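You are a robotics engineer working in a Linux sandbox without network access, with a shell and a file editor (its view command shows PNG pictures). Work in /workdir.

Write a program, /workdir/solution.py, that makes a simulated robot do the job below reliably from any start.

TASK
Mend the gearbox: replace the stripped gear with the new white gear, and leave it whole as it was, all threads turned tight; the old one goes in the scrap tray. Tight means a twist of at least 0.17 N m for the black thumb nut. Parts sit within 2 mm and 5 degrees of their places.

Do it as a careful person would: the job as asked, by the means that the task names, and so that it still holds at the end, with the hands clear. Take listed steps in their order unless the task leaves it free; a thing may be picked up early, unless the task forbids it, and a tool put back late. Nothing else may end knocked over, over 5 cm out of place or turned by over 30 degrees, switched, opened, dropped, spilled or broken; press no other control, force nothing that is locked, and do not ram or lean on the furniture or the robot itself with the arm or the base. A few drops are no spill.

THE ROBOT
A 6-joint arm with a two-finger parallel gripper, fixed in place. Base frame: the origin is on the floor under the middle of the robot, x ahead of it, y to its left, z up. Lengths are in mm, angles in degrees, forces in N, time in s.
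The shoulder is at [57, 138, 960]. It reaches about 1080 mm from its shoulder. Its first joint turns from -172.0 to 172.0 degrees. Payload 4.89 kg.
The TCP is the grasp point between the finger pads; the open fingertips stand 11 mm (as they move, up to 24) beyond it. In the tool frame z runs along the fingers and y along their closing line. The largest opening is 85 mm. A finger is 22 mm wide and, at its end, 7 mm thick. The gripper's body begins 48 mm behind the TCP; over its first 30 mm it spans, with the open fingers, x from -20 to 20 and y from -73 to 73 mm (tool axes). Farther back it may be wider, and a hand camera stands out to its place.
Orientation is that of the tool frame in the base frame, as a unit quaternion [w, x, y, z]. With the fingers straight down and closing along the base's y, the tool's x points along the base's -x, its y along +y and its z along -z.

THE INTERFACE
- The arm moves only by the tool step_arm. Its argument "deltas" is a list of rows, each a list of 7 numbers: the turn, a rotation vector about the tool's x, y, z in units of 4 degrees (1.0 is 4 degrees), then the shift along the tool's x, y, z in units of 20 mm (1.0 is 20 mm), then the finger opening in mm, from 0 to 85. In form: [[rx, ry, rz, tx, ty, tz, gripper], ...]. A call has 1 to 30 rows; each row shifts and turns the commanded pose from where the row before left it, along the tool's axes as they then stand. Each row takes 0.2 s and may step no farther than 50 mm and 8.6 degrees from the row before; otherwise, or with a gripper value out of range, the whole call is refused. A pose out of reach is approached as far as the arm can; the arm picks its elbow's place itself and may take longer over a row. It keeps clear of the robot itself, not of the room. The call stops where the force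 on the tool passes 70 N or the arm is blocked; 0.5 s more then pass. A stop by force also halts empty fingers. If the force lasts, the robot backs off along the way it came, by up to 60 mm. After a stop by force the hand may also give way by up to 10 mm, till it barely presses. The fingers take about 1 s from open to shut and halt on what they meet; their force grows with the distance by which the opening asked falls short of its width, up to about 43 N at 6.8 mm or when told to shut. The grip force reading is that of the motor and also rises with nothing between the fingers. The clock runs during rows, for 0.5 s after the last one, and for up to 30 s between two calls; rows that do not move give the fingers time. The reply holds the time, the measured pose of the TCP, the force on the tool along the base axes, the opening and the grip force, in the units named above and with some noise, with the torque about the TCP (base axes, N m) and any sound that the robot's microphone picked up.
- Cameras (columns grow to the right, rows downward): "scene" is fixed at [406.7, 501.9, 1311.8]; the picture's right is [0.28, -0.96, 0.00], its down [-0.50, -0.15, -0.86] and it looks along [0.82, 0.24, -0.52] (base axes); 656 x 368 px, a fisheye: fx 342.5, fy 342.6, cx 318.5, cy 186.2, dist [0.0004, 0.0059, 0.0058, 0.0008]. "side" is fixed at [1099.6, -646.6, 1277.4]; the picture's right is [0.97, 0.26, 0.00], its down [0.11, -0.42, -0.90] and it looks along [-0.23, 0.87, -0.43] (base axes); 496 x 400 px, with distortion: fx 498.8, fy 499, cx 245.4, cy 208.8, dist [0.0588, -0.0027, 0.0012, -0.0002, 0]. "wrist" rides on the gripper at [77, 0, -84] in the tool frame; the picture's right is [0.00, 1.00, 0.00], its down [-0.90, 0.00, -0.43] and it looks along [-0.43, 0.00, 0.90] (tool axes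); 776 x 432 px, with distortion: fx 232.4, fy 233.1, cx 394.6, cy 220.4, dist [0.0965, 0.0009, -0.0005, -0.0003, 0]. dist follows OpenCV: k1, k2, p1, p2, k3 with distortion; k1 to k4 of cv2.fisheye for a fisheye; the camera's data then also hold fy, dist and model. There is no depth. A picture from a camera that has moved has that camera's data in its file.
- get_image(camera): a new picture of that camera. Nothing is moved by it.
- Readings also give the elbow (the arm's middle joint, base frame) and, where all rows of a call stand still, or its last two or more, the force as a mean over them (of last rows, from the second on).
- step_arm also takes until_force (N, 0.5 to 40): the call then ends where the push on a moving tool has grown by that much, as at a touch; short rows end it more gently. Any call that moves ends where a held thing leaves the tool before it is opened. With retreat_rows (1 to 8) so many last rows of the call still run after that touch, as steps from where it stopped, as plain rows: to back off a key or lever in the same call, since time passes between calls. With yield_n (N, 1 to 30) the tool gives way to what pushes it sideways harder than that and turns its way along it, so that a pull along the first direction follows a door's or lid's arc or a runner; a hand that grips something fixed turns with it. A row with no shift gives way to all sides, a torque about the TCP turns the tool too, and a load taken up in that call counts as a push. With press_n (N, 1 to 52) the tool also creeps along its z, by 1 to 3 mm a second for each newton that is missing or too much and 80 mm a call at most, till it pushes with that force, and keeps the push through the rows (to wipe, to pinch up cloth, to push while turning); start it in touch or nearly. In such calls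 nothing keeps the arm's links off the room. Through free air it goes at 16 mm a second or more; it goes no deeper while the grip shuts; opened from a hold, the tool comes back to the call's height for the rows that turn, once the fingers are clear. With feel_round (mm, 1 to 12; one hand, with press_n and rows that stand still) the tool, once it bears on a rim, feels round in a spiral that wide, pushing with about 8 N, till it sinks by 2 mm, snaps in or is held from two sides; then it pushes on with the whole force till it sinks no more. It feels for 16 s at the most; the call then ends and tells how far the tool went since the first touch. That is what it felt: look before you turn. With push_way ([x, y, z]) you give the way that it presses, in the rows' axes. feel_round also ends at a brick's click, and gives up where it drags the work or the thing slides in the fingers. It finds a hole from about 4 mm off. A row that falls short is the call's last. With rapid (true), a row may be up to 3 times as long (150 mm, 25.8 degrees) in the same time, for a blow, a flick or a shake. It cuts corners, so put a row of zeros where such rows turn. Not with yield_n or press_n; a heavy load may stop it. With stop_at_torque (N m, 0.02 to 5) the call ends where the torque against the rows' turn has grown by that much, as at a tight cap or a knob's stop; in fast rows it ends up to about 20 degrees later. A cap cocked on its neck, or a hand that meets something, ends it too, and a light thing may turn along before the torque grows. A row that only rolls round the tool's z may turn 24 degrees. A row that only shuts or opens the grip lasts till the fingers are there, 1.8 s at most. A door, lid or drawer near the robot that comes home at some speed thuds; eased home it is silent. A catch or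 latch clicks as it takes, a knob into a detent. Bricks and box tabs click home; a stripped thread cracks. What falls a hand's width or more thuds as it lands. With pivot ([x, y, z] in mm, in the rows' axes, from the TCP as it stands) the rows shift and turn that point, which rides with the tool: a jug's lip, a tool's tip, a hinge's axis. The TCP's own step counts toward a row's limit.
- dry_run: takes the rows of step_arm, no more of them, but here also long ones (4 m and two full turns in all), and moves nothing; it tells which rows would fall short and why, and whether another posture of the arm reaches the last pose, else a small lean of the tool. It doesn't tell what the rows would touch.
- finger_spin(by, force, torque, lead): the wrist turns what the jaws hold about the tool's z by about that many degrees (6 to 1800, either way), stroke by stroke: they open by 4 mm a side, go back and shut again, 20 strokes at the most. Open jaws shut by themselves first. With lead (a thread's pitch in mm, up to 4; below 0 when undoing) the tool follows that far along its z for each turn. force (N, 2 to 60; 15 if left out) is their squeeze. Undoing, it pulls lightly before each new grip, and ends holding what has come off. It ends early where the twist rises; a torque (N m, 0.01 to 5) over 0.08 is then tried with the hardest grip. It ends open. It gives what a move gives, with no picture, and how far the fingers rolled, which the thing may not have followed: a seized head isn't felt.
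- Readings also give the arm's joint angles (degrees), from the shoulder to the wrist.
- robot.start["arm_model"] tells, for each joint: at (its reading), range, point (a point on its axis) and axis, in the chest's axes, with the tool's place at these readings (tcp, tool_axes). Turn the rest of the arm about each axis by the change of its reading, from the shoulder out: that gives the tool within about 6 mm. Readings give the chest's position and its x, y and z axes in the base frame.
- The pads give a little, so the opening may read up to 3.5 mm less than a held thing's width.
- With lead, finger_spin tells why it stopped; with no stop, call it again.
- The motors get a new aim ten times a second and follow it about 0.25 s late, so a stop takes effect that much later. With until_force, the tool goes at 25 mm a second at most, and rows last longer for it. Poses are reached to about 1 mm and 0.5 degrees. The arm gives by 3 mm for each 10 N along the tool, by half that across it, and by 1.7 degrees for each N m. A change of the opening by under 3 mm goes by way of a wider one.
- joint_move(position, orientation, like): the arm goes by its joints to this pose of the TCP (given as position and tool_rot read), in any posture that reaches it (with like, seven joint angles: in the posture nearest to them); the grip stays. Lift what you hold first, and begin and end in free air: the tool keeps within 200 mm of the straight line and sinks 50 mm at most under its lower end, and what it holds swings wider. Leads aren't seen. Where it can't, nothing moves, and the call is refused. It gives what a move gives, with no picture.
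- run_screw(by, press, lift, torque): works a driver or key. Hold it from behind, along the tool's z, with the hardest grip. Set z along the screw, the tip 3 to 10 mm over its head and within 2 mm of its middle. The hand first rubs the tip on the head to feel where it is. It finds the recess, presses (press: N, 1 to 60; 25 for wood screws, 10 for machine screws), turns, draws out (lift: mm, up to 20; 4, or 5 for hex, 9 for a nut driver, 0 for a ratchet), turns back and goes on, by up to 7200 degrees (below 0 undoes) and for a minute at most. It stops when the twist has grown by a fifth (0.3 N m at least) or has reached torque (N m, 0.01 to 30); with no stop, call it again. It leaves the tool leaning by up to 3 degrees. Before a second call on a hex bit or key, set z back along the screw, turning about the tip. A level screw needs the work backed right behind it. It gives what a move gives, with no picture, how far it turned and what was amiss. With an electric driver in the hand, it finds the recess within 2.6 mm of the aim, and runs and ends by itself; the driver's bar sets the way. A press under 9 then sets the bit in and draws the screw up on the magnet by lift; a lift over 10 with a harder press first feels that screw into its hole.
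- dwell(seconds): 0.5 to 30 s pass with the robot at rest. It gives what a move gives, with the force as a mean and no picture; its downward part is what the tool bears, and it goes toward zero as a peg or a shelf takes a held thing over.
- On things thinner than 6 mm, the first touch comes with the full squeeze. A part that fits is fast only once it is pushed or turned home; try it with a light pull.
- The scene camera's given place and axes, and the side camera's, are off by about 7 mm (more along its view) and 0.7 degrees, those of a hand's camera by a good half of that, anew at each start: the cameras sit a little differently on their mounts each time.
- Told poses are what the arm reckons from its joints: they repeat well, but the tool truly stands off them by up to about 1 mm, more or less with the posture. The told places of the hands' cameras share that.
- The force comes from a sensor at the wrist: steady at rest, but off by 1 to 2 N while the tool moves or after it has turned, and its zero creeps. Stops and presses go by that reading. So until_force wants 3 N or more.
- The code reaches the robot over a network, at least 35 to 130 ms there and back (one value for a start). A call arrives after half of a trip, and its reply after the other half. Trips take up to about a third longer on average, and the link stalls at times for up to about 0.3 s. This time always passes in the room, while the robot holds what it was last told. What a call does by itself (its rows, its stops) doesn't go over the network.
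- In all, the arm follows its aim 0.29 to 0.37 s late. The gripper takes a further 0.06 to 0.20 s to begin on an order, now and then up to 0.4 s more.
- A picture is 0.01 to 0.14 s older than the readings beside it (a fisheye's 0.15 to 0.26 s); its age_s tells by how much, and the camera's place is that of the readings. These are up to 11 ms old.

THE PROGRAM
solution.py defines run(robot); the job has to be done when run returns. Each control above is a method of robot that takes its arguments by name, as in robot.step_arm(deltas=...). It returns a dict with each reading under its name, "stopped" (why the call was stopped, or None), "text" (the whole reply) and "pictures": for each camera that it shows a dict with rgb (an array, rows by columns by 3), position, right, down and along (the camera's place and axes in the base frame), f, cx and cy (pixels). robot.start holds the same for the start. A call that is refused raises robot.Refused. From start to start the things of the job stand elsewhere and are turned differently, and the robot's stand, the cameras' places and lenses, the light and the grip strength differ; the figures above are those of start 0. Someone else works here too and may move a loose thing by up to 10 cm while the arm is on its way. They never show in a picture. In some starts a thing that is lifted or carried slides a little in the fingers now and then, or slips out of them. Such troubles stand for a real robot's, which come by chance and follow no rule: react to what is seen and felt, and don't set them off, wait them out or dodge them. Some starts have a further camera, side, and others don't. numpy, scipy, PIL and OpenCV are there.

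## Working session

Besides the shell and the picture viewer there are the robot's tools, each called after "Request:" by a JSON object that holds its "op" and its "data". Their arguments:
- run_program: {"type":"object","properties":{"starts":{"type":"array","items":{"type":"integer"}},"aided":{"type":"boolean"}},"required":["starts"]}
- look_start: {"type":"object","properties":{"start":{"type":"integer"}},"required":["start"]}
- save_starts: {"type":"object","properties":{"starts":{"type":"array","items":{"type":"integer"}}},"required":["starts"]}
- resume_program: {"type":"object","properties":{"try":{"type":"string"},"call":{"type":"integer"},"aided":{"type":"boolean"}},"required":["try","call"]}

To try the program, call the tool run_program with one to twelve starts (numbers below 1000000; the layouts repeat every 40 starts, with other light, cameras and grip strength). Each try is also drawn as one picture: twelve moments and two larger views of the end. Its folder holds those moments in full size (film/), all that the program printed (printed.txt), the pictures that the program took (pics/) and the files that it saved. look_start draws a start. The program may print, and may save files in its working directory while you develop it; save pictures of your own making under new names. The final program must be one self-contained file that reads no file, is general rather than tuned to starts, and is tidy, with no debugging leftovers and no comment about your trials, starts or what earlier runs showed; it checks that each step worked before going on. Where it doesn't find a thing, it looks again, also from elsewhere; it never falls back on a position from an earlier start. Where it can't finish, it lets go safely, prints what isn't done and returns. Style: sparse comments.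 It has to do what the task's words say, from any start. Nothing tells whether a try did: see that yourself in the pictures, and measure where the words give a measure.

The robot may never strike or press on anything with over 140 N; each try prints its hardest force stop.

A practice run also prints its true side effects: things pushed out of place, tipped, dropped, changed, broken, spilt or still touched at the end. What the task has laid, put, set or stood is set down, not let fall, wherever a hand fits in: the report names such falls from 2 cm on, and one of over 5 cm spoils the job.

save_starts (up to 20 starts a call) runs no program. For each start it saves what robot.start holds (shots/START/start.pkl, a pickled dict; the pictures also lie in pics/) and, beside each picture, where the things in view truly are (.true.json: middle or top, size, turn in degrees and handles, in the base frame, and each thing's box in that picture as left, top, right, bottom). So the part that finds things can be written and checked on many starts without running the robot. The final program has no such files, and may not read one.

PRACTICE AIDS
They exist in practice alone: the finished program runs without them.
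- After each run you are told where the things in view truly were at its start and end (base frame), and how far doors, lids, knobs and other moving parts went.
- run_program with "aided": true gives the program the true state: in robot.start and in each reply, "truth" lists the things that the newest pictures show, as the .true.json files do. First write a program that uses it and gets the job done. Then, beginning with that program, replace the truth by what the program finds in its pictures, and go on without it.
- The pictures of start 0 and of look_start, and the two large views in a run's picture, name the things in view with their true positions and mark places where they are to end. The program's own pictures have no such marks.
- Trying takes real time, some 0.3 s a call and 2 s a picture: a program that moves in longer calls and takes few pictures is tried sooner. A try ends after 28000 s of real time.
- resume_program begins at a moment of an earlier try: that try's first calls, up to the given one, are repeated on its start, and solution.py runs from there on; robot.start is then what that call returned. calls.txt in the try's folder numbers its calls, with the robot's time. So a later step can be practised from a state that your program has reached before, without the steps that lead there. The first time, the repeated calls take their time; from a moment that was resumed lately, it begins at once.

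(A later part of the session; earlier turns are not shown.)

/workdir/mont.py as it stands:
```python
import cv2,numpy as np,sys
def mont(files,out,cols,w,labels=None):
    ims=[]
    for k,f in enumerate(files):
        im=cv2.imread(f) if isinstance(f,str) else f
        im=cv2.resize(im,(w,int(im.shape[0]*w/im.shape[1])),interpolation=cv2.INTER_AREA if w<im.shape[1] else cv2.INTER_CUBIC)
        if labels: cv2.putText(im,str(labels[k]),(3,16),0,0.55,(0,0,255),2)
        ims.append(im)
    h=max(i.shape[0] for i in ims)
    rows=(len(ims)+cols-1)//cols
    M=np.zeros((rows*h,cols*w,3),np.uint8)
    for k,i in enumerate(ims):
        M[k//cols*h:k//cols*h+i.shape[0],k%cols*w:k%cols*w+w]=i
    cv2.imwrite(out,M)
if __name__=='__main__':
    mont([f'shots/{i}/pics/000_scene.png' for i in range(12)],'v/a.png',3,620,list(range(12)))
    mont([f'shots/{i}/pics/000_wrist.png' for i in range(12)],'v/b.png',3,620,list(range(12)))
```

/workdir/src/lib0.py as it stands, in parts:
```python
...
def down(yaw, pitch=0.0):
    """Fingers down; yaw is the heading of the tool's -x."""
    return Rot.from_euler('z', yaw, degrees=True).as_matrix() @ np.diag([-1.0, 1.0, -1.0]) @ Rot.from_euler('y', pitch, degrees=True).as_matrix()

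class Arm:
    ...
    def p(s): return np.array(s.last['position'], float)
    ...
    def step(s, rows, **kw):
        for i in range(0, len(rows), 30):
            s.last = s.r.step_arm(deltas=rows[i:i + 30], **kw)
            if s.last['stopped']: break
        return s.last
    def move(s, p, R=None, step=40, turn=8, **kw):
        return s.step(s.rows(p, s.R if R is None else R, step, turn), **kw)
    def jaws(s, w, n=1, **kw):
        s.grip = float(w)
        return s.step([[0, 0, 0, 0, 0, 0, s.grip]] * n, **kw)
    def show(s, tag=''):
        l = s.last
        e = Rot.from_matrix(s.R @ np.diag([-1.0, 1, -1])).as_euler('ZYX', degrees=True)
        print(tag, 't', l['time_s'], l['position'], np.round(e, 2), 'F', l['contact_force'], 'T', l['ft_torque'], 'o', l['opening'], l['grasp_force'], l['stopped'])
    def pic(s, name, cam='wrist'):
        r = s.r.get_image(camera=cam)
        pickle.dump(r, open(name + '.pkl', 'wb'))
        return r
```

View /workdir/v/a.png

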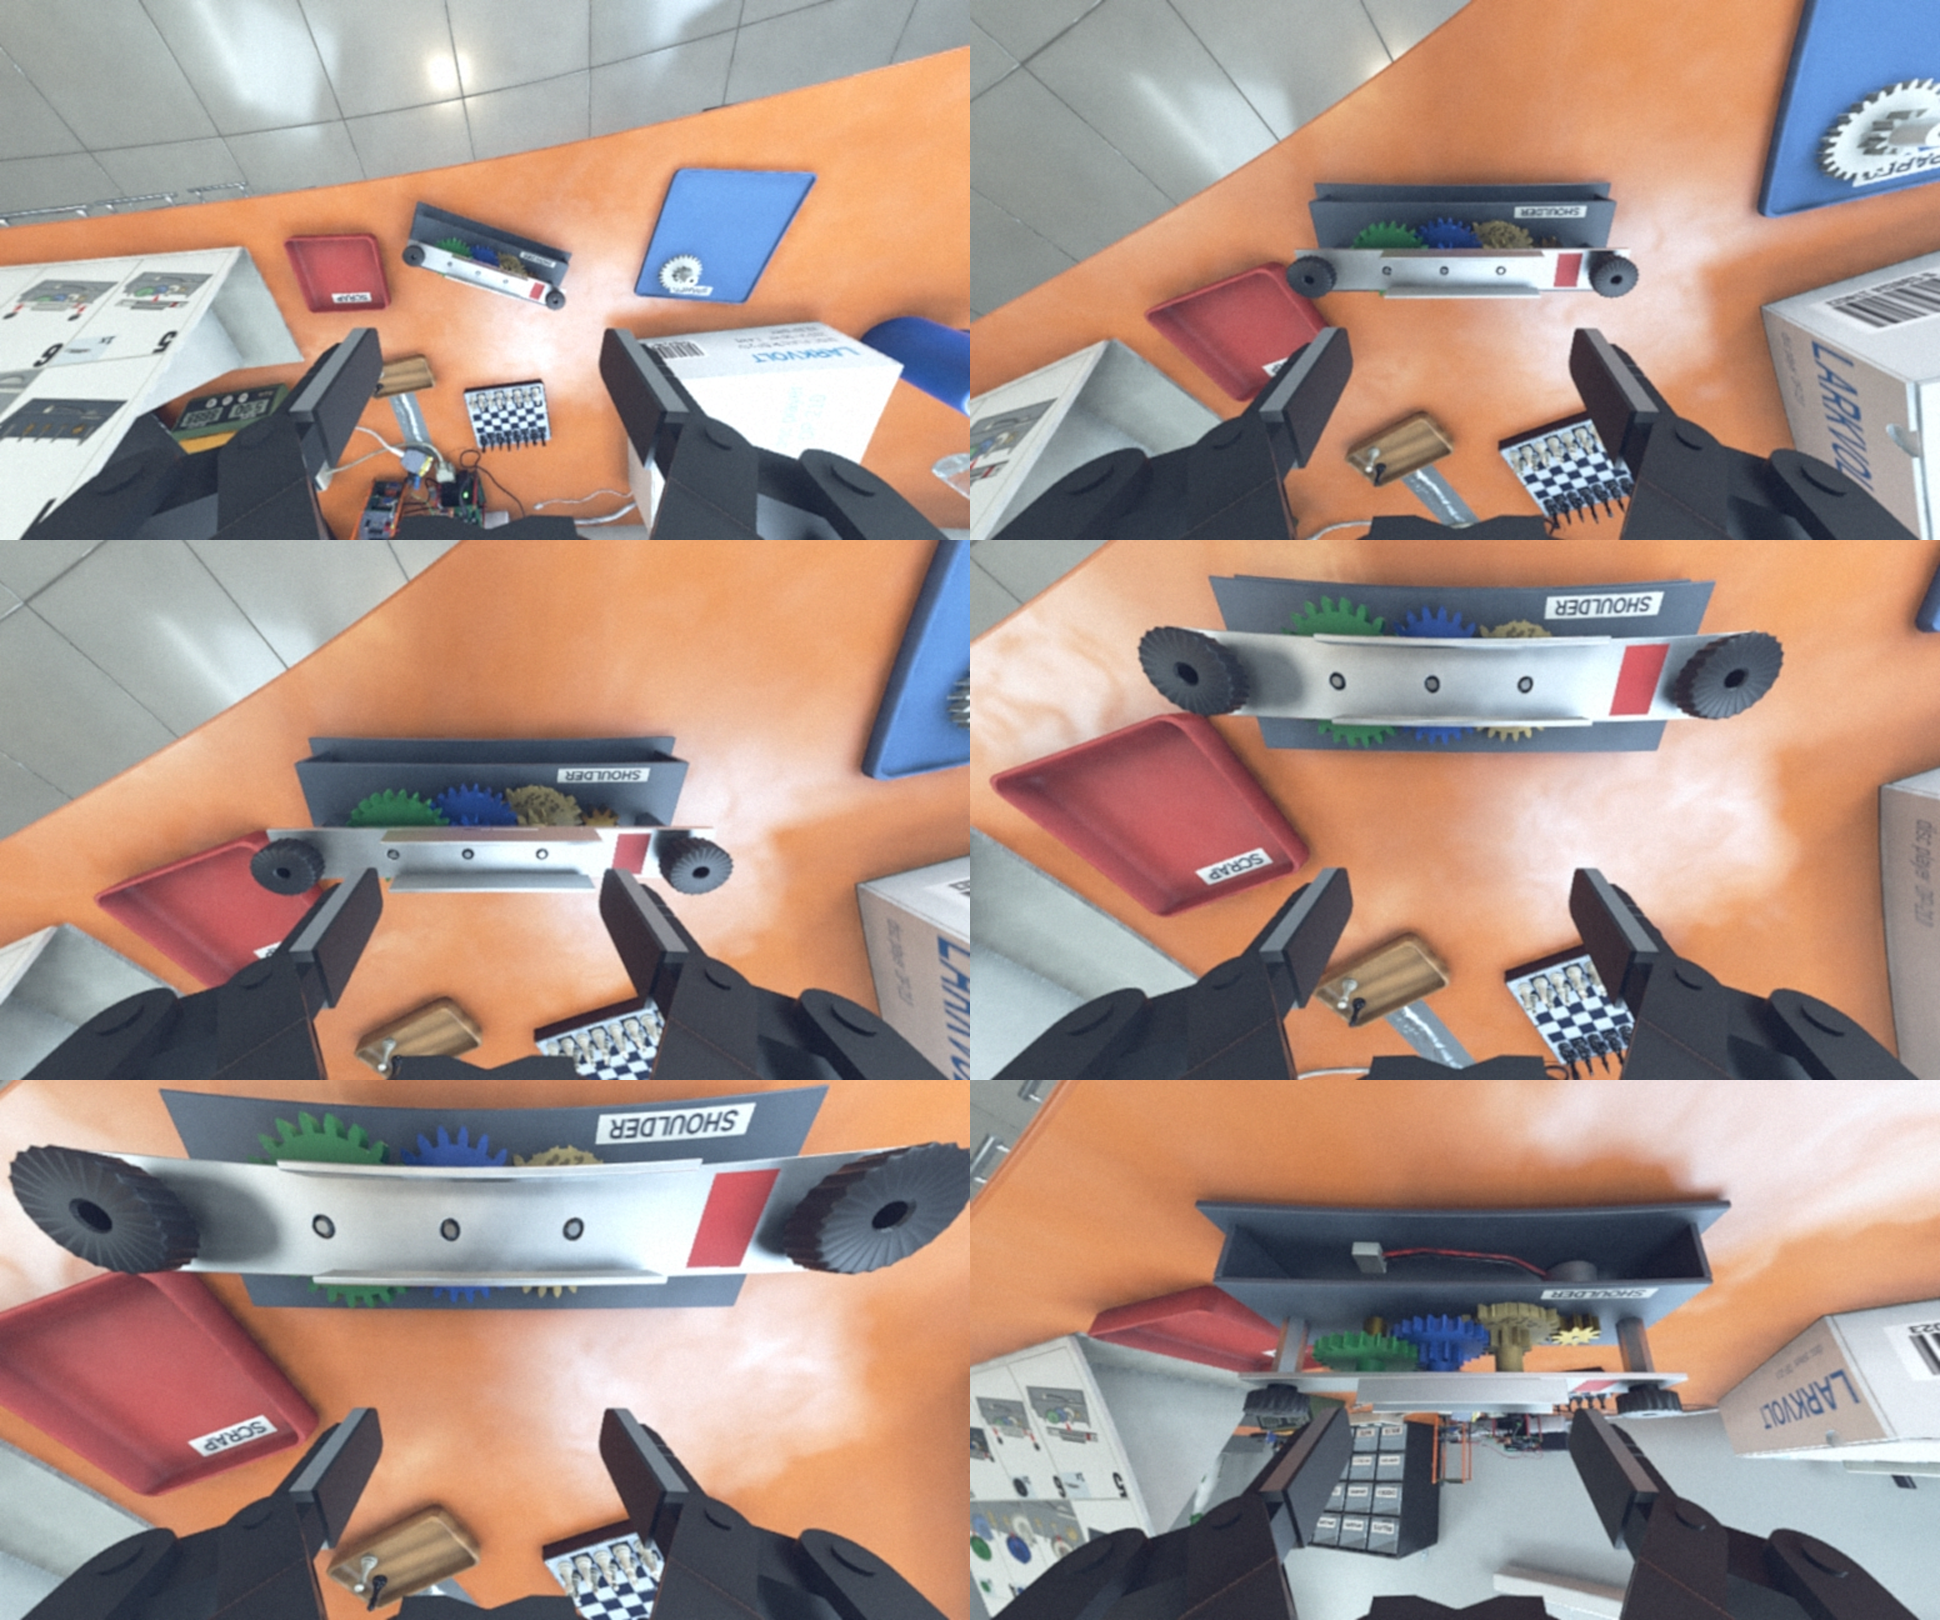

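View /workdir/v/b.png

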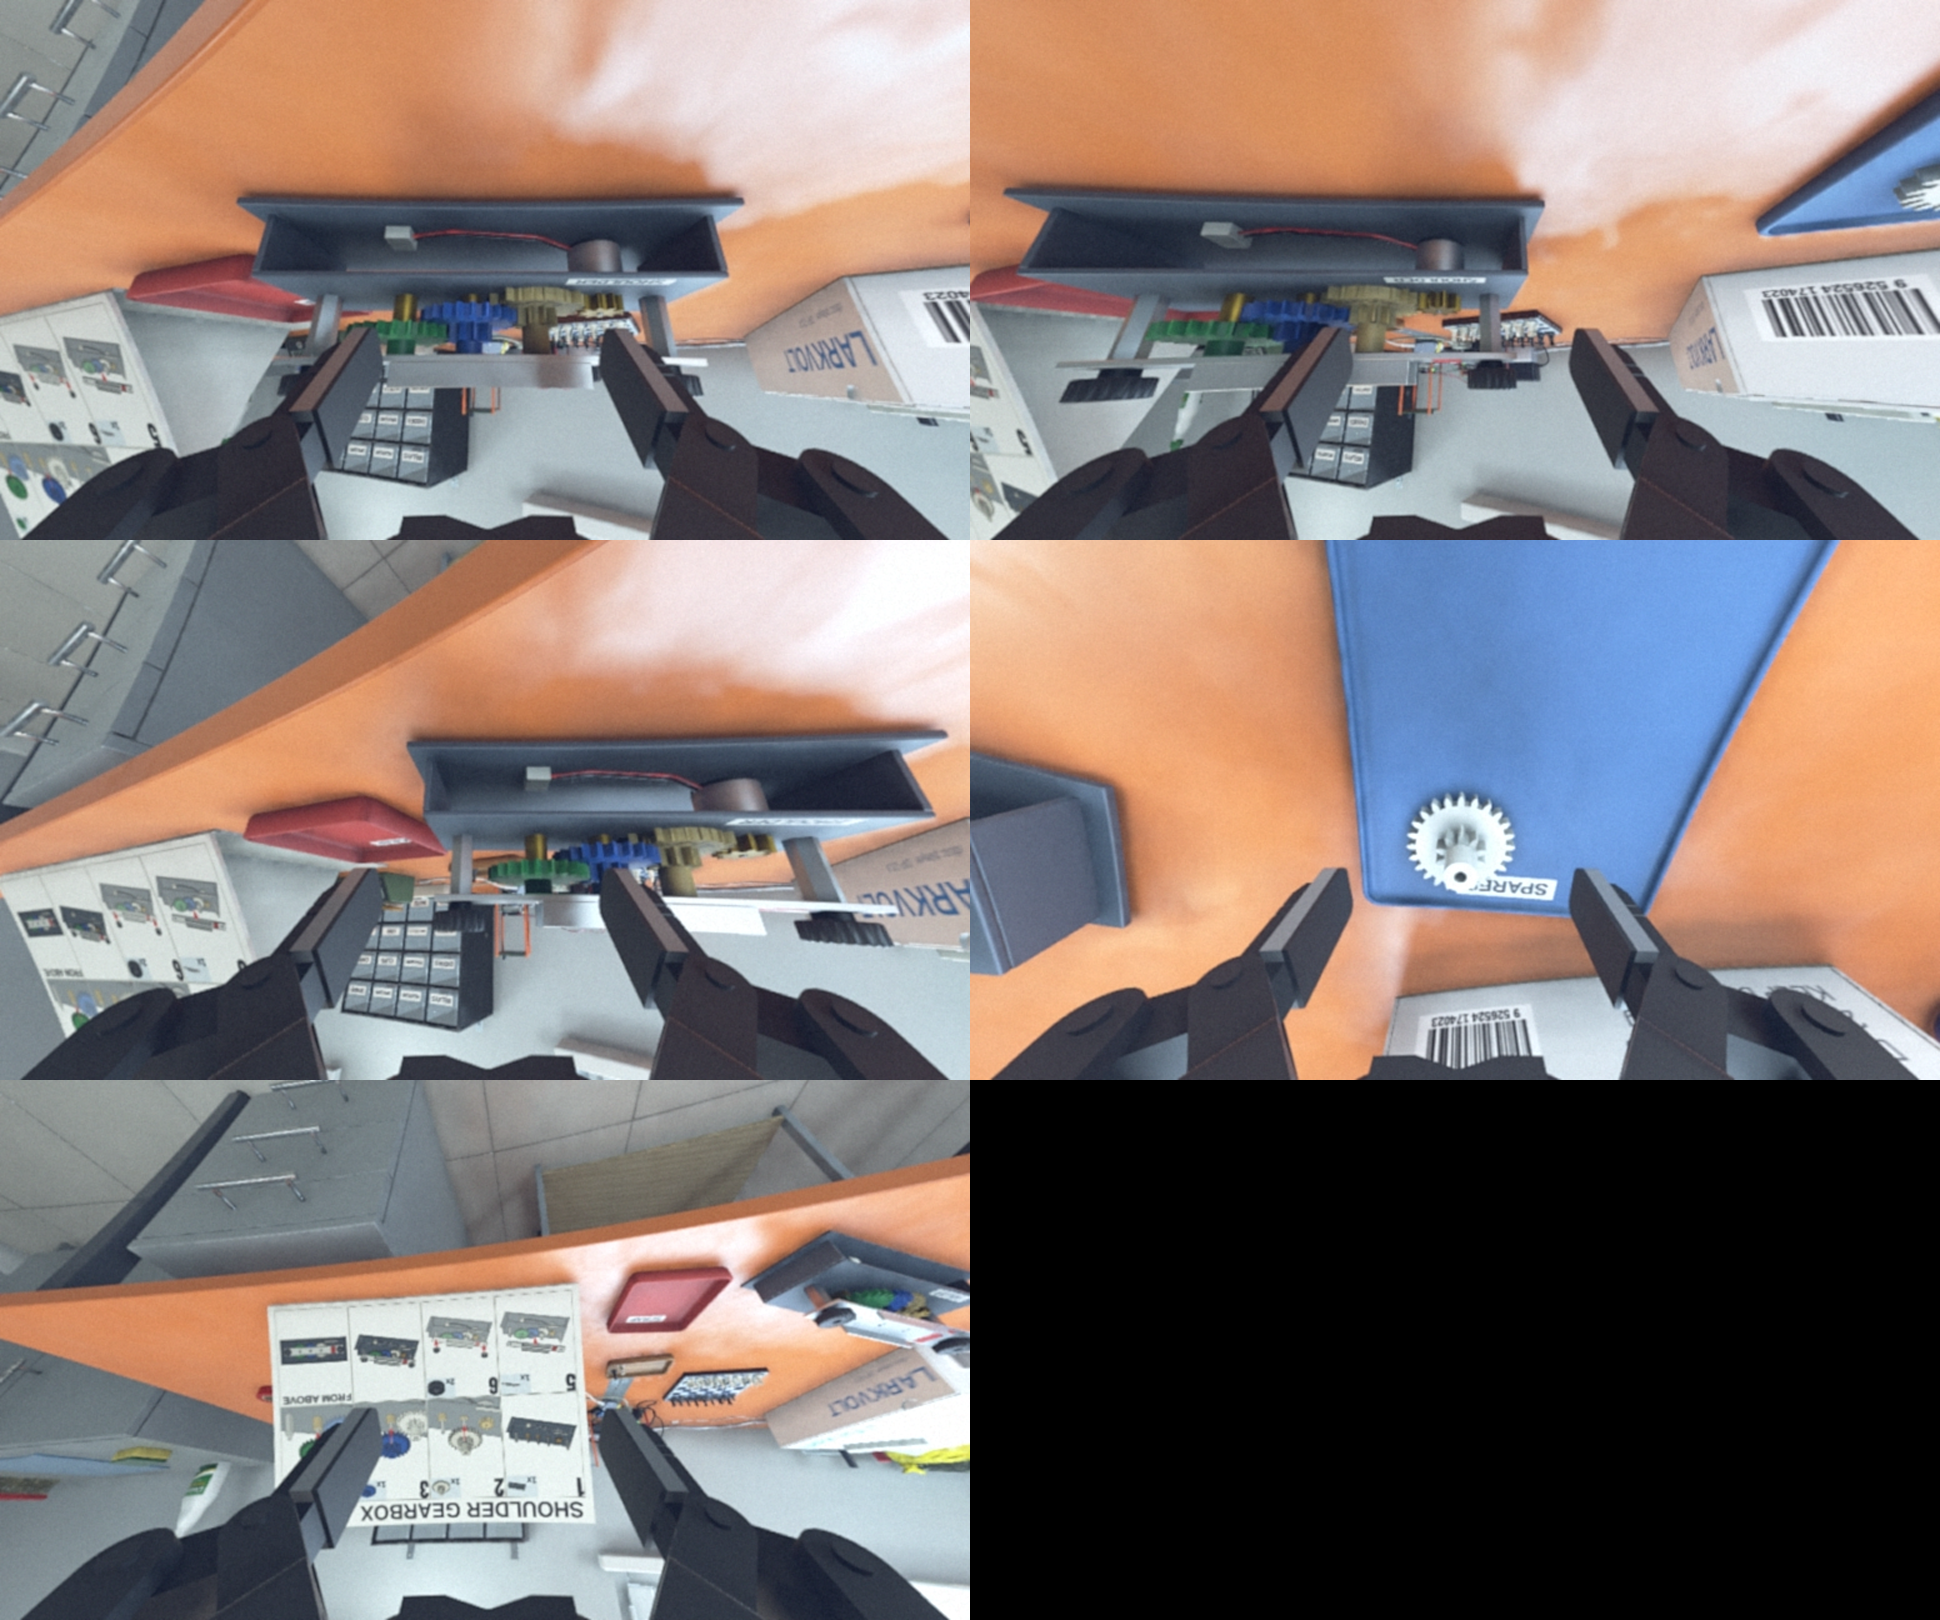

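```bash
cd /workdir; cat src/lib0.py > solution.py; cat >> solution.py <<'E'
def run(robot):
    a = Arm(robot)
    c = np.array([762.6, 435, 0.]); yaw = -74
    u = np.array([np.cos(np.radians(yaw)), np.sin(np.radians(yaw)), 0])
    a.move(c + [0, 0, 900], down(yaw + 90)); a.show()
    for k in range(3):
        a.step([[0,0,0,0,0,0,85]]); a.show('zero')
    a.last=robot.dwell(seconds=1); a.show('dwell')
    for k in range(6):
        a.step([[0,0,0,0.01,0,0,85]]); a.show('x.2')
    for k in range(6):
        a.step([[0,0,0,-0.01,0,0,85]]); a.show('x-.2')
    for k in range(5):
        a.step([[0,0,0,0,0,0.05,85]]); a.show('z1')
    for k in range(3):
        a.step([[0,0,0,0,0,0.5,85]]); a.show('z10')
        a.step([[0,0,0,0,0,-0.5,85]]); a.show('z-10')
    for k in range(3):
        a.step([[0,0,0,0,0,0.1,85]]*5); a.show('z10s')
        a.step([[0,0,0,0,0,-0.1,85]]*5); a.show('z-10s')
    for k in range(4):
        a.step([[0.05,0,0,0,0,0,85]]); a.show('rx.2')
    for k in range(5):
        a.move(c + [0, 0, 900], down(yaw + 90)); a.show('home')
E
```

```text
(no output)
```

Request:
{"op": "run_program", "data": {"starts": [0], "aided": true}}

```text
start 0: the program ran to its end; ended at 48 s after 43 calls; force stops 0; side effects: none; picture: runs/005_start0/film.png
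truly, at the start (base frame, mm): gearbox frame middle [763.0, 435.0, 788.0], turned -74.0 degrees; gearbox cover middle [763.0, 435.0, 824.0], turned -74.0 degrees; white gear middle [633.0, 661.0, 768.0], turned -3.0 degrees; blue gear middle [766.0, 424.0, 805.0], turned -74.0 degrees; green gear middle [775.0, 391.0, 809.0], turned -74.0 degrees; black thumb nut middle [739.0, 517.0, 826.0], turned -74.0 degrees; black thumb nut middle [786.0, 353.0, 826.0], turned -74.0 degrees; stripped gear middle [758.0, 458.0, 801.0], turned -74.0 degrees; tray scrap top [899.0, 287.0, 754.0], turned -52.0 degrees
truly, at the end (base frame, mm): gearbox frame middle [763.0, 435.0, 788.0], turned -74.0 degrees; gearbox cover middle [763.0, 435.0, 824.0], turned -74.0 degrees; white gear middle [633.0, 661.0, 768.0], turned -3.0 degrees; blue gear middle [766.0, 424.0, 805.0], turned -74.0 degrees; green gear middle [775.0, 391.0, 809.0], turned -74.0 degrees; black thumb nut middle [739.0, 517.0, 826.0], turned -74.0 degrees; black thumb nut middle [786.0, 353.0, 826.0], turned -74.0 degrees; stripped gear middle [758.0, 458.0, 801.0], turned -74.0 degrees; tray scrap top [899.0, 287.0, 754.0], turned -52.0 degrees; scrap tray middle [899.0, 287.0, 760.0], turned -52.0 degrees; white queen middle [946.0, 604.0, 772.0], turned -33.0 degrees; white knight middle [924.0, 625.0, 770.0], turned 59.0 degrees; white bishop middle [935.0, 615.0, 771.0], turned -16.0 degrees; white king middle [957.0, 593.0, 773.0], turned -45.0 degrees; white rook middle [913.0, 636.0, 770.0], turned -16.0 degrees; white bishop middle [968.0, 582.0, 771.0], turned -19.0 degrees
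.3] T [-0.02, -0.03, 0.0] o 85.2 0.2 None
z1 t 23.2 [762.6, 434.2, 894.7] [15.87  0.13 -0.1 ] F [-0.3, 0.8, 0.0] T [-0.1, -0.02, 0.0] o 85.2 0.0 None
z10 t 24.1 [762.8, 434.0, 885.4] [15.87  0.13 -0.1 ] F [-0.1, 0.4, 0.2] T [-0.04, -0.02, 0.0] o 85.2 0.0 None
z-10 t 25.1 [762.6, 434.0, 895.1] [15.87  0.13 -0.1 ] F [-0.3, 0.5, -0.5] T [-0.04, -0.03, -0.02] o 85.2 0.1 None
z10 t 26.0 [762.6, 433.9, 885.4] [15.87  0.13 -0.1 ] F [-0.1, 0.6, 0.0] T [-0.08, -0.01, 0.0] o 85.2 0.1 None
z-10 t 27.0 [762.7, 434.0, 895.1] [15.87  0.13 -0.1 ] F [0.4, 0.6, -0.7] T [-0.06, 0.04, -0.01] o 85.2 0.0 None
z10 t 27.9 [762.8, 434.0, 885.3] [15.87  0.13 -0.1 ] F [0.0, 0.5, 0.4] T [-0.06, 0.01, 0.0] o 85.2 0.1 None
z-10 t 28.9 [762.6, 434.0, 895.0] [15.87  0.13 -0.1 ] F [0.0, 0.7, -0.8] T [-0.08, 0.01, -0.02] o 85.2 0.0 None
z10s t 30.6 [762.6, 434.1, 885.1] [15.87  0.13 -0.1 ] F [0.2, 0.6, 0.0] T [-0.06, 0.03, 0.0] o 85.2 0.1 None
z-10s t 32.3 [763.2, 434.1, 895.6] [15.87  0.13 -0.1 ] F [0.0, 0.6, -1.0] T [-0.07, 0.01, -0.03] o 85.2 0.1 None
z10s t 34.1 [763.1, 434.1, 884.9] [15.87  0.13 -0.1 ] F [0.0, 0.5, -0.4] T [-0.05, 0.0, 0.0] o 85.2 0.0 None
z-10s t 35.8 [763.1, 434.0, 895.3] [15.87  0.13 -0.1 ] F [0.0, 0.5, -0.4] T [-0.05, 0.01, -0.02] o 85.2 0.1 None
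z10s t 37.5 [763.2, 434.1, 885.4] [15.87  0.13 -0.1 ] F [-0.3, 0.5, 0.2] T [-0.06, -0.04, 0.0] o 85.2 0.2 None
z-10s t 39.3 [763.0, 434.0, 895.5] [15.87  0.13 -0.1 ] F [-0.2, 0.5, -0.4] T [-0.05, -0.03, -0.02] o 85.2 0.1 None
rx.2 t 40.2 [762.9, 434.0, 895.3] [15.87  0.13 -0.1 ] F [-0.1, 0.1, -0.4] T [0.0, -0.01, -0.01] o 85.2 0.1 None
rx.2 t 41.2 [763.1, 434.0, 895.3] [15.87  0.08 -0.57] F [-0.1, 0.2, -0.3] T [-0.02, -0.01, -0.02] o 85.2 0.1 None
rx.2 t 42.2 [762.9, 434.1, 895.3] [15.87  0.08 -0.57] F [-0.2, 0.3, -0.3] T [-0.04, 0.0, -0.02] o 85.2 0.1 None
rx.2 t 43.1 [762.9, 434.1, 895.3] [15.87  0.08 -0.57] F [-0.4, 0.4, -0.2] T [-0.05, -0.04, -0.02] o 85.2 0.0 None
home t 44.1 [763.0, 434.7, 899.9] [15.87  0.15 -0.21] F [0.0, 0.4, -0.3] T [-0.04, 0.01, 0.0] o 85.2 0.1 None
home t 45.0 [762.6, 435.6, 899.7] [16.21 -0.21 -0.15] F [-0.2, 0.4, -0.5] T [-0.05, -0.03, -0.02] o 85.2 0.0 None
home t 46.0 [762.7, 435.3, 899.8] [16.21 -0.21 -0.15] F [-0.1, 0.2, -0.2] T [-0.01, -0.02, -0.01] o 85.2 0.0 None
home t 47.0 [762.5, 434.4, 900.1] [15.74  0.08  0.24] F [0.2, 0.4, -0.3] T [-0.02, 0.03, -0.01] o 85.2 0.0 None
home t 47.9 [762.5, 434.5, 900.2] [15.87  0.1   0.13] F [0.4, 0.5, -0.5] T [-0.04, 0.07, -0.01] o 85.2 0.0 None
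```

```bash
cd /workdir; cat $(ls -d runs/* | tail -1)/printed.txt | cut -d F -f1
```

```text
 t 2.8 [762.7, 434.3, 899.7] [15.87  0.26 -0.2 ] 
zero t 3.7 [762.7, 434.2, 899.9] [15.87  0.13 -0.1 ] 
zero t 4.7 [762.7, 434.2, 899.9] [15.87  0.13 -0.1 ] 
zero t 5.6 [762.7, 434.2, 899.9] [15.87  0.13 -0.1 ] 
dwell t 7.1 [762.7, 434.2, 899.9] [15.87  0.13 -0.1 ] 
x.2 t 8.1 [762.7, 434.2, 899.9] [15.87  0.13 -0.1 ] 
x.2 t 9.0 [762.7, 434.2, 899.9] [15.87  0.13 -0.1 ] 
x.2 t 10.0 [762.7, 434.2, 899.9] [15.87  0.13 -0.1 ] 
x.2 t 11.0 [762.7, 434.2, 899.9] [15.87  0.13 -0.1 ] 
x.2 t 11.9 [762.7, 434.2, 899.9] [15.87  0.13 -0.1 ] 
x.2 t 12.8 [761.5, 433.7, 900.1] [15.87  0.13 -0.1 ] 
x-.2 t 13.8 [761.5, 433.7, 900.1] [15.87  0.13 -0.1 ] 
x-.2 t 14.7 [762.8, 434.2, 900.0] [15.87  0.13 -0.1 ] 
x-.2 t 15.7 [762.8, 434.2, 900.0] [15.87  0.13 -0.1 ] 
x-.2 t 16.6 [762.8, 434.2, 900.0] [15.87  0.13 -0.1 ] 
x-.2 t 17.6 [762.8, 434.2, 900.0] [15.87  0.13 -0.1 ] 
x-.2 t 18.5 [762.8, 434.2, 900.0] [15.87  0.13 -0.1 ] 
z1 t 19.4 [762.8, 434.2, 899.1] [15.87  0.13 -0.1 ] 
z1 t 20.4 [762.5, 434.1, 898.0] [15.87  0.13 -0.1 ] 
z1 t 21.3 [762.9, 434.2, 896.9] [15.87  0.13 -0.1 ] 
z1 t 22.3 [762.7, 434.1, 896.0] [15.87  0.13 -0.1 ] 
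z1 t 23.2 [762.6, 434.2, 894.7] [15.87  0.13 -0.1 ] 
z10 t 24.1 [762.8, 434.0, 885.4] [15.87  0.13 -0.1 ] 
z-10 t 25.1 [762.6, 434.0, 895.1] [15.87  0.13 -0.1 ] 
z10 t 26.0 [762.6, 433.9, 885.4] [15.87  0.13 -0.1 ] 
z-10 t 27.0 [762.7, 434.0, 895.1] [15.87  0.13 -0.1 ] 
z10 t 27.9 [762.8, 434.0, 885.3] [15.87  0.13 -0.1 ] 
z-10 t 28.9 [762.6, 434.0, 895.0] [15.87  0.13 -0.1 ] 
z10s t 30.6 [762.6, 434.1, 885.1] [15.87  0.13 -0.1 ] 
z-10s t 32.3 [763.2, 434.1, 895.6] [15.87  0.13 -0.1 ] 
z10s t 34.1 [763.1, 434.1, 884.9] [15.87  0.13 -0.1 ] 
z-10s t 35.8 [763.1, 434.0, 895.3] [15.87  0.13 -0.1 ] 
z10s t 37.5 [763.2, 434.1, 885.4] [15.87  0.13 -0.1 ] 
z-10s t 39.3 [763.0, 434.0, 895.5] [15.87  0.13 -0.1 ] 
rx.2 t 40.2 [762.9, 434.0, 895.3] [15.87  0.13 -0.1 ] 
rx.2 t 41.2 [763.1, 434.0, 895.3] [15.87  0.08 -0.57] 
rx.2 t 42.2 [762.9, 434.1, 895.3] [15.87  0.08 -0.57] 
rx.2 t 43.1 [762.9, 434.1, 895.3] [15.87  0.08 -0.57] 
home t 44.1 [763.0, 434.7, 899.9] [15.87  0.15 -0.21] 
home t 45.0 [762.6, 435.6, 899.7] [16.21 -0.21 -0.15] 
home t 46.0 [762.7, 435.3, 899.8] [16.21 -0.21 -0.15] 
home t 47.0 [762.5, 434.4, 900.1] [15.74  0.08  0.24] 
home t 47.9 [762.5, 434.5, 900.2] [15.87  0.1   0.13] 
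```

```bash
cd /workdir; cat src/lib0.py > solution.py; cat >> solution.py <<'E'
def tr(r,*names):
    for t in r.get('truth',[]):
        if any(n in t['name'] for n in names): print('   ',t['name'],t.get('centre'),t['yaw'],t.get('tilt'),t.get('foot_top_z'))
def extra(r):
    print('   >>', [l for l in r['text'].split('\n') if l.split(':')[0] not in ('time_s','position','tool_rot','contact_force','ft_torque','opening','grasp_force','joint angles','elbow','chest position','chest axes')], [k for k in r if k not in ('stopped', 'text', 'time_s', 'position', 'tool_rot', 'contact_force', 'ft_torque', 'opening', 'grasp_force', 'joint angles', 'elbow', "joints allow a turn about the tool's z of", 'chest position', 'chest axes', 'truth', 'pictures')])
def run(robot):
    a = Arm(robot)
    c = np.array([762.6, 435, 0.]); yaw = -74
    u = np.array([np.cos(np.radians(yaw)), np.sin(np.radians(yaw)), 0])
    A = c-85*u
    a.grip=40
    a.move(A + [0, 0, 880], down(yaw + 90)); a.show()
    a.move(A + [0, 0, 846], down(yaw + 90)); a.show(); a.pic('p0')
    a.jaws(21); a.show('grip'); tr(a.pic('p1'),'nut','frame')
    for k in range(8):
        a.last=robot.finger_spin(by=-720,force=30,torque=0.6,lead=-1.0); a.show('spin'); extra(a.last)
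        tr(a.pic('s%d'%k),'nut','frame')
        if a.last['opening']<26: break
    a.grip=15
    a.move(a.p+[0,0,20]); a.show(); tr(a.pic('p2'),'nut','frame')
E
```

```text
(no output)
```

Request:
{"op": "run_program", "data": {"starts": [0], "aided": true}}

```text
start 0: the program ran to its end; ended at 217 s after 13 calls; force stops 0; side effects: gb nut0 is still touched; picture: runs/006_start0/film.png
truly, at the start (base frame, mm): gearbox frame middle [763.0, 435.0, 788.0], turned -74.0 degrees; gearbox cover middle [763.0, 435.0, 824.0], turned -74.0 degrees; white gear middle [633.0, 661.0, 768.0], turned -3.0 degrees; blue gear middle [766.0, 424.0, 805.0], turned -74.0 degrees; green gear middle [775.0, 391.0, 809.0], turned -74.0 degrees; black thumb nut middle [739.0, 517.0, 826.0], turned -74.0 degrees; black thumb nut middle [786.0, 353.0, 826.0], turned -74.0 degrees; stripped gear middle [758.0, 458.0, 801.0], turned -74.0 degrees; tray scrap top [899.0, 287.0, 754.0], turned -52.0 degrees
truly, at the end (base frame, mm): gearbox frame middle [762.0, 435.0, 788.0], turned -74.0 degrees; gearbox cover middle [762.0, 435.0, 824.0], turned -74.0 degrees; white gear middle [633.0, 661.0, 768.0], turned -3.0 degrees; blue gear middle [766.0, 424.0, 805.0], turned -74.0 degrees; green gear middle [775.0, 391.0, 809.0], turned -74.0 degrees; black thumb nut middle [738.0, 517.0, 856.0], turned -72.0 degrees; black thumb nut middle [786.0, 353.0, 826.0], turned -74.0 degrees; stripped gear middle [758.0, 458.0, 801.0], turned -74.0 degrees; tray scrap top [899.0, 287.0, 754.0], turned -52.0 degrees; white rook middle [913.0, 636.0, 770.0], turned -16.0 degrees; white bishop middle [935.0, 615.0, 771.0], turned -16.0 degrees; spares tray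 middle [582.0, 661.0, 754.0], turned -59.0 degrees; white queen middle [946.0, 604.0, 772.0], turned -33.0 degrees; white king middle [957.0, 593.0, 773.0], turned -45.0 degrees; white bishop middle [968.0, 582.0, 771.0], turned -19.0 degrees; white pawn middle [957.0, 615.0, 768.0], turned -67.0 degrees
 t 3.2 [740.0, 516.2, 879.6] [15.87 -0.08 -0.24] F [-0.3, 0.0, -0.4] T [0.02, -0.05, 0.0] o 40.8 0.1 None
 t 4.1 [738.5, 516.6, 846.4] [15.87 -0.05  0.34] F [0.3, 0.7, 0.3] T [-0.08, 0.05, 0.0] o 40.8 0.0 None
grip t 6.2 [738.6, 516.4, 846.4] [15.87 -0.05  0.34] F [0.2, 0.3, 0.1] T [-0.04, 0.04, 0.01] o 24.0 12.3 None
    gearbox frame [763.0, 435.0, 788.0] -74.0 0 [750.0, 826.0]
    black thumb nut [739.0, 517.0, 826.0] -74.0 0 [820.0, 833.0]
    black thumb nut [786.0, 353.0, 826.0] -74.0 0 [820.0, 833.0]
spin t 75.2 [739.1, 516.2, 849.0] [15.74  0.12  0.83] F [-0.2, -0.1, -0.3] T [0.03, -0.03, -0.02] o 35.6 0.1 None
   >> ['mean force: [-0.25, 0.11, -0.28]', 'fingers rolled: -720.0', 'strokes: 6'] ['mean force', 'fingers rolled', 'strokes']
    gearbox frame [763.0, 435.0, 788.0] -74.0 0 [750.0, 826.0]
    black thumb nut [739.0, 517.0, 828.0] -74.0 0 [822.0, 835.0]
    black thumb nut [786.0, 353.0, 826.0] -74.0 0 [820.0, 833.0]
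spin t 146.8 [739.1, 516.3, 851.2] [15.76  0.1   0.94] F [0.2, 0.3, -0.2] T [-0.02, 0.01, -0.02] o 35.6 0.1 None
   >> ['mean force: [0.07, 0.31, -0.29]', 'fingers rolled: -720.0', 'strokes: 6'] ['mean force', 'fingers rolled', 'strokes']
    gearbox frame [762.0, 435.0, 788.0] -74.0 0 [750.0, 826.0]
    black thumb nut [739.0, 517.0, 830.0] -74.0 0 [823.0, 836.0]
    black thumb nut [786.0, 353.0, 826.0] -74.0 0 [820.0, 833.0]
spin t 216.1 [739.4, 516.6, 858.1] [16.44  0.11  1.64] F [0.3, 0.4, -0.4] T [-0.04, 0.03, -0.01] o 24.0 42.6 it has come off its thread and is still held
   >> ['fingers rolled: -720.0', 'strokes: 6', 'stopped: it has come off its thread and is still held'] ['fingers rolled', 'strokes']
    gearbox frame [762.0, 435.0, 788.0] -74.0 0 [750.0, 826.0]
    black thumb nut [739.0, 517.0, 836.0] -72.0 1 [830.0, 843.0]
    black thumb nut [786.0, 353.0, 826.0] -74.0 0 [820.0, 833.0]
 t 217.1 [739.1, 516.4, 878.3] [16.44  0.11  1.64] F [0.3, 0.4, -0.6] T [-0.05, 0.05, -0.03] o 24.0 43.1 None
    gearbox frame [762.0, 435.0, 788.0] -74.0 0 [750.0, 826.0]
    black thumb nut [738.0, 517.0, 856.0] -72.0 1 [850.0, 863.0]
    black thumb nut [786.0, 353.0, 826.0] -74.0 0 [820.0, 833.0]
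```

```bash
cd /workdir; cat >> mont.py <<'E'
import pickle,glob
def lastrun(): return sorted(glob.glob('runs/*'))[-1]
def P(n,run=None):
    r=pickle.load(open(f'{run or lastrun()}/{n}.pkl','rb')); return list(r['pictures'].values())[0]
def L(n,run=None): return P(n,run)['rgb'][:,:,::-1].copy()
E
python3 - <<'E'
from mont import *
mont([L(n)[170:350,270:520] for n in ('p0','p1','s1','s2','p2')]+[L('p10','runs/004_start0')[190:298,318:468]],'v/a.png',3,560)
E
```

```text
(no output)
```

View /workdir/v/a.png

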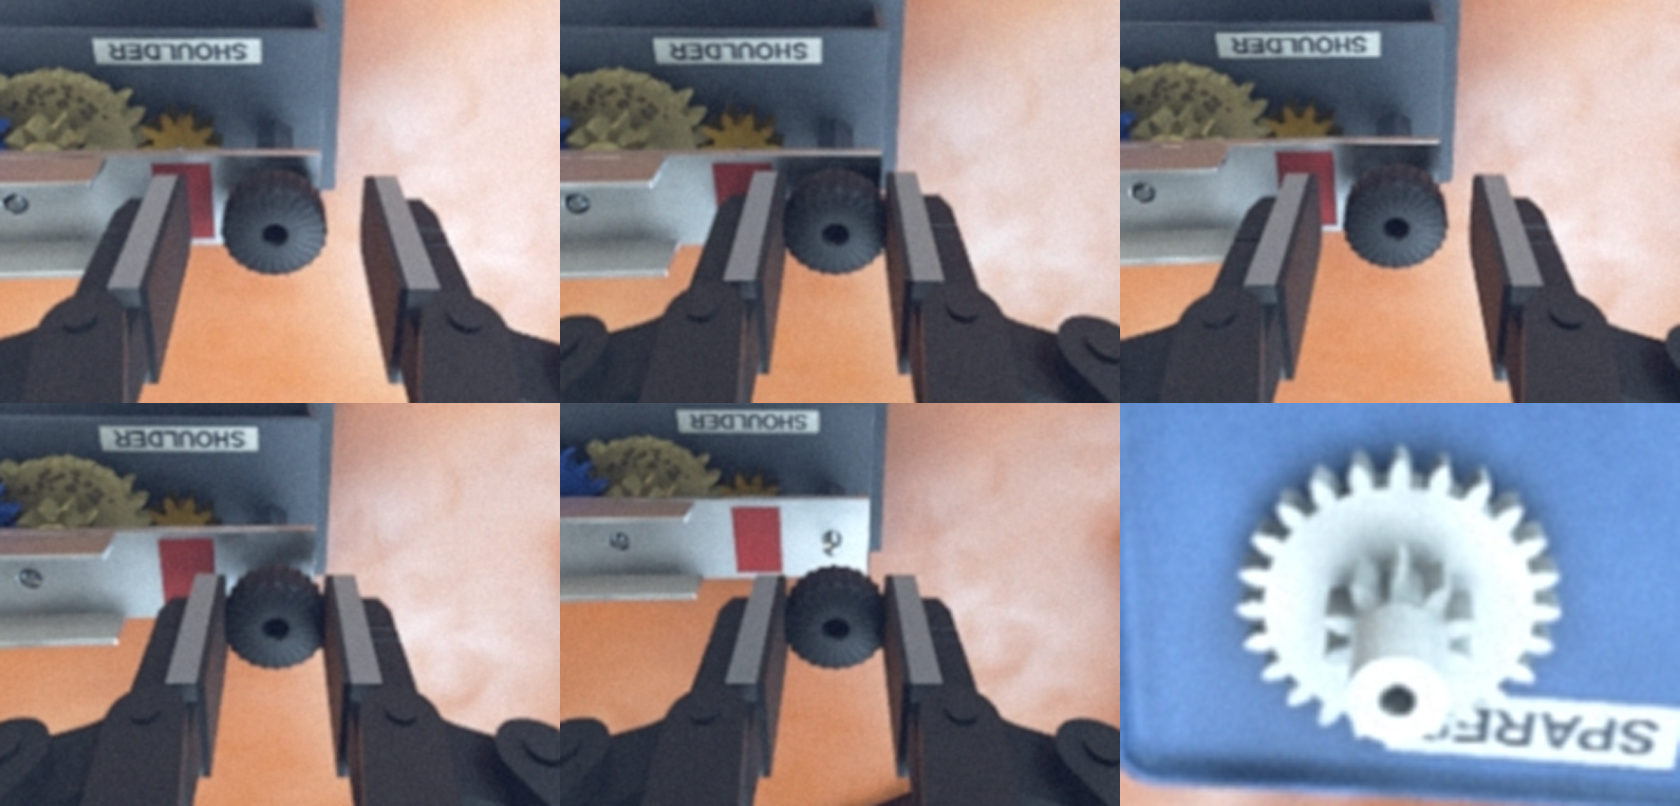

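```bash
cd /workdir; ls -l --time-style=full-iso runs/006_start0 | head -20 | cut -c30-; cat > src/cam0.py <<'E'
import numpy as np, cv2
class View:
    def __init__(s,p,dr=None,dt=None):
        s.rgb=p['rgb']; s.c=np.array(p['position'],float)
        R=np.array([p['right'],p['down'],p['along']],float).T
        U,_,V=np.linalg.svd(R); s.R=U@V
        if dr is not None:
            s.c=s.c+s.R@dt; s.R=s.R@cv2.Rodrigues(np.array(dr,float))[0]
        s.f=np.array([p['f'],p.get('fy',p['f'])]); s.pp=np.array([p['cx'],p['cy']]); s.k=np.array(p['dist'])
    def proj(s,X):
        q=(np.asarray(X,float)-s.c)@s.R
        z=np.maximum(q[...,2],1e-3); x=q[...,0]/z; y=q[...,1]/z
        r2=x*x+y*y; k=s.k; g=1+r2*(k[0]+r2*(k[1]+r2*k[4]))
        return np.stack([x*g+2*k[2]*x*y+k[3]*(r2+2*x*x), y*g+k[2]*(r2+2*y*y)+2*k[3]*x*y],-1)*s.f+s.pp
    def ray(s,uv):
        K=np.array([[s.f[0],0,s.pp[0]],[0,s.f[1],s.pp[1]],[0,0,1]])
        q=cv2.undistortPointsIter(np.array(uv,float).reshape(-1,1,2),K,s.k,None,None,(3,50,1e-9)).reshape(-1,2)
        return np.c_[q,np.ones(len(q))]@s.R.T
    def plane(s,o,ex,ey,xs,ys):
        X=np.array(o)+xs[None,:,None]*np.array(ex)+ys[:,None,None]*np.array(ey)
        m=s.proj(X).astype(np.float32)
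        return cv2.remap(s.rgb,m[...,0],m[...,1],cv2.INTER_CUBIC)
def grid(im,xs,ys,step=10):
    im=np.ascontiguousarray(im[:,:,::-1])
    for x in np.arange(np.ceil(min(xs)/step)*step,max(xs),step):
        j=int(np.argmin(abs(xs-x))); im[::6,j]=(0,255,255); cv2.putText(im,'%d'%x,(j+2,10),0,0.35,(0,255,255))
    for y in np.arange(np.ceil(min(ys)/step)*step,max(ys),step):
        j=int(np.argmin(abs(ys-y))); im[j,::6]=(0,255,255); cv2.putText(im,'%d'%y,(2,j-2),0,0.35,(0,255,255))
    return im
E
python3 - <<'E'
import sys; sys.path.insert(0,'src')
from mont import *; from cam0 import *
v=View(P('p0','runs/004_start0'))
xs=np.arange(350,1200,1.); ys=np.arange(900,50,-1.)
cv2.imwrite('v/a.png',grid(v.plane([0,0,750],[1,0,0],[0,1,0],xs,ys),xs,ys,100))
E
```

```text
254 1970-01-01 00:00:00.000000000 +0000 calls.txt
096 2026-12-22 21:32:21.140289811 +0000 film
504 1970-01-01 00:00:00.000000000 +0000 film.png
411 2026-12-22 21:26:45.286927193 +0000 p0.pkl
411 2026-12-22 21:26:50.100369426 +0000 p1.pkl
411 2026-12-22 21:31:54.383974299 +0000 p2.pkl
096 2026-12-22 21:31:54.369981080 +0000 pics
163 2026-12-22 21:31:54.383974299 +0000 printed.txt
411 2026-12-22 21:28:34.872281541 +0000 s0.pkl
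411 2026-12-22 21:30:16.501488784 +0000 s1.pkl
411 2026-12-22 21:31:51.340288722 +0000 s2.pkl
348 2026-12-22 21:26:40.796702271 +0000 solution.py
```

View /workdir/v/a.png

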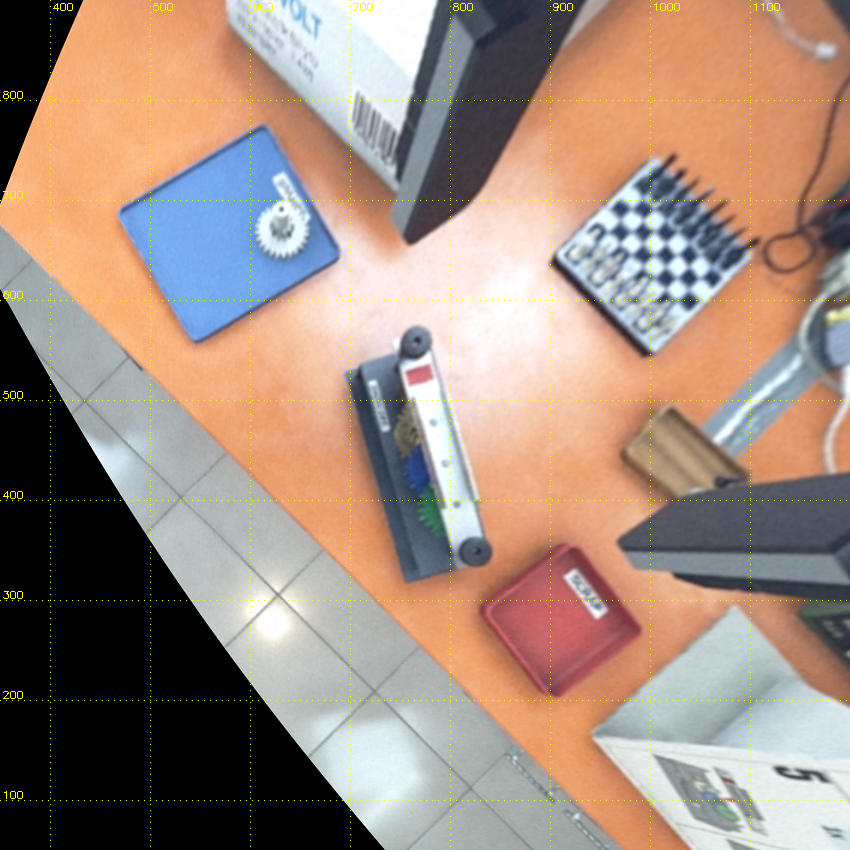

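```bash
cd /workdir; cat src/lib0.py > solution.py; cat >> solution.py <<'E'
def run(robot):
    a = Arm(robot)
    a.move([700,435,920], down(0)); a.step([[0,0,0,0,0,0,85]]*2)
    p0=a.p; cmd=np.zeros(3); D=np.diag([-1.,1,-1]); R0=a.R
    def go(tag,ds):
        nonlocal cmd
        a.step([[0,0,0,*(D@np.array(d,float)/20),85] for d in ds]); cmd=cmd+R0@D@np.sum(ds,0)
        print(tag,np.round(cmd,1),np.round(a.p-p0-cmd,1),a.last['tool_rot'])
    for k in range(6): go('jog3',[[0.2,0,3],[0,0,-3]])
    for k in range(6): go('jog2x',[[0,0.2,4],[0,0,-2],[0,0,-2]])
    for k in range(6): go('jog2z',[[-0.2,0,4],[0,0,-2],[0,0,-2],[0,0,0],[0,0,0]])
    for k in range(4): go('jog20',[[0,-0.2,20],[0,0,-10],[0,0,-5],[0,0,-3],[0,0,-2]])
    for k in range(10): go('y.2',[[0,0.2,0]])
    for k in range(10): go('y-.2',[[0,-0.2,0]])
    for k in range(3):
        go('slow',[[0,0,-1]]*10); go('up',[[0,0,10]])
    for k in range(2):
        go('far',[[30,30,0]]*3); go('z',[[0,0,0]]); go('dn',[[0,0,-2]]*2); go('back',[[-30,-30,0]]*3+[[0,0,2]]*2)
E
```

```text
(no output)
```

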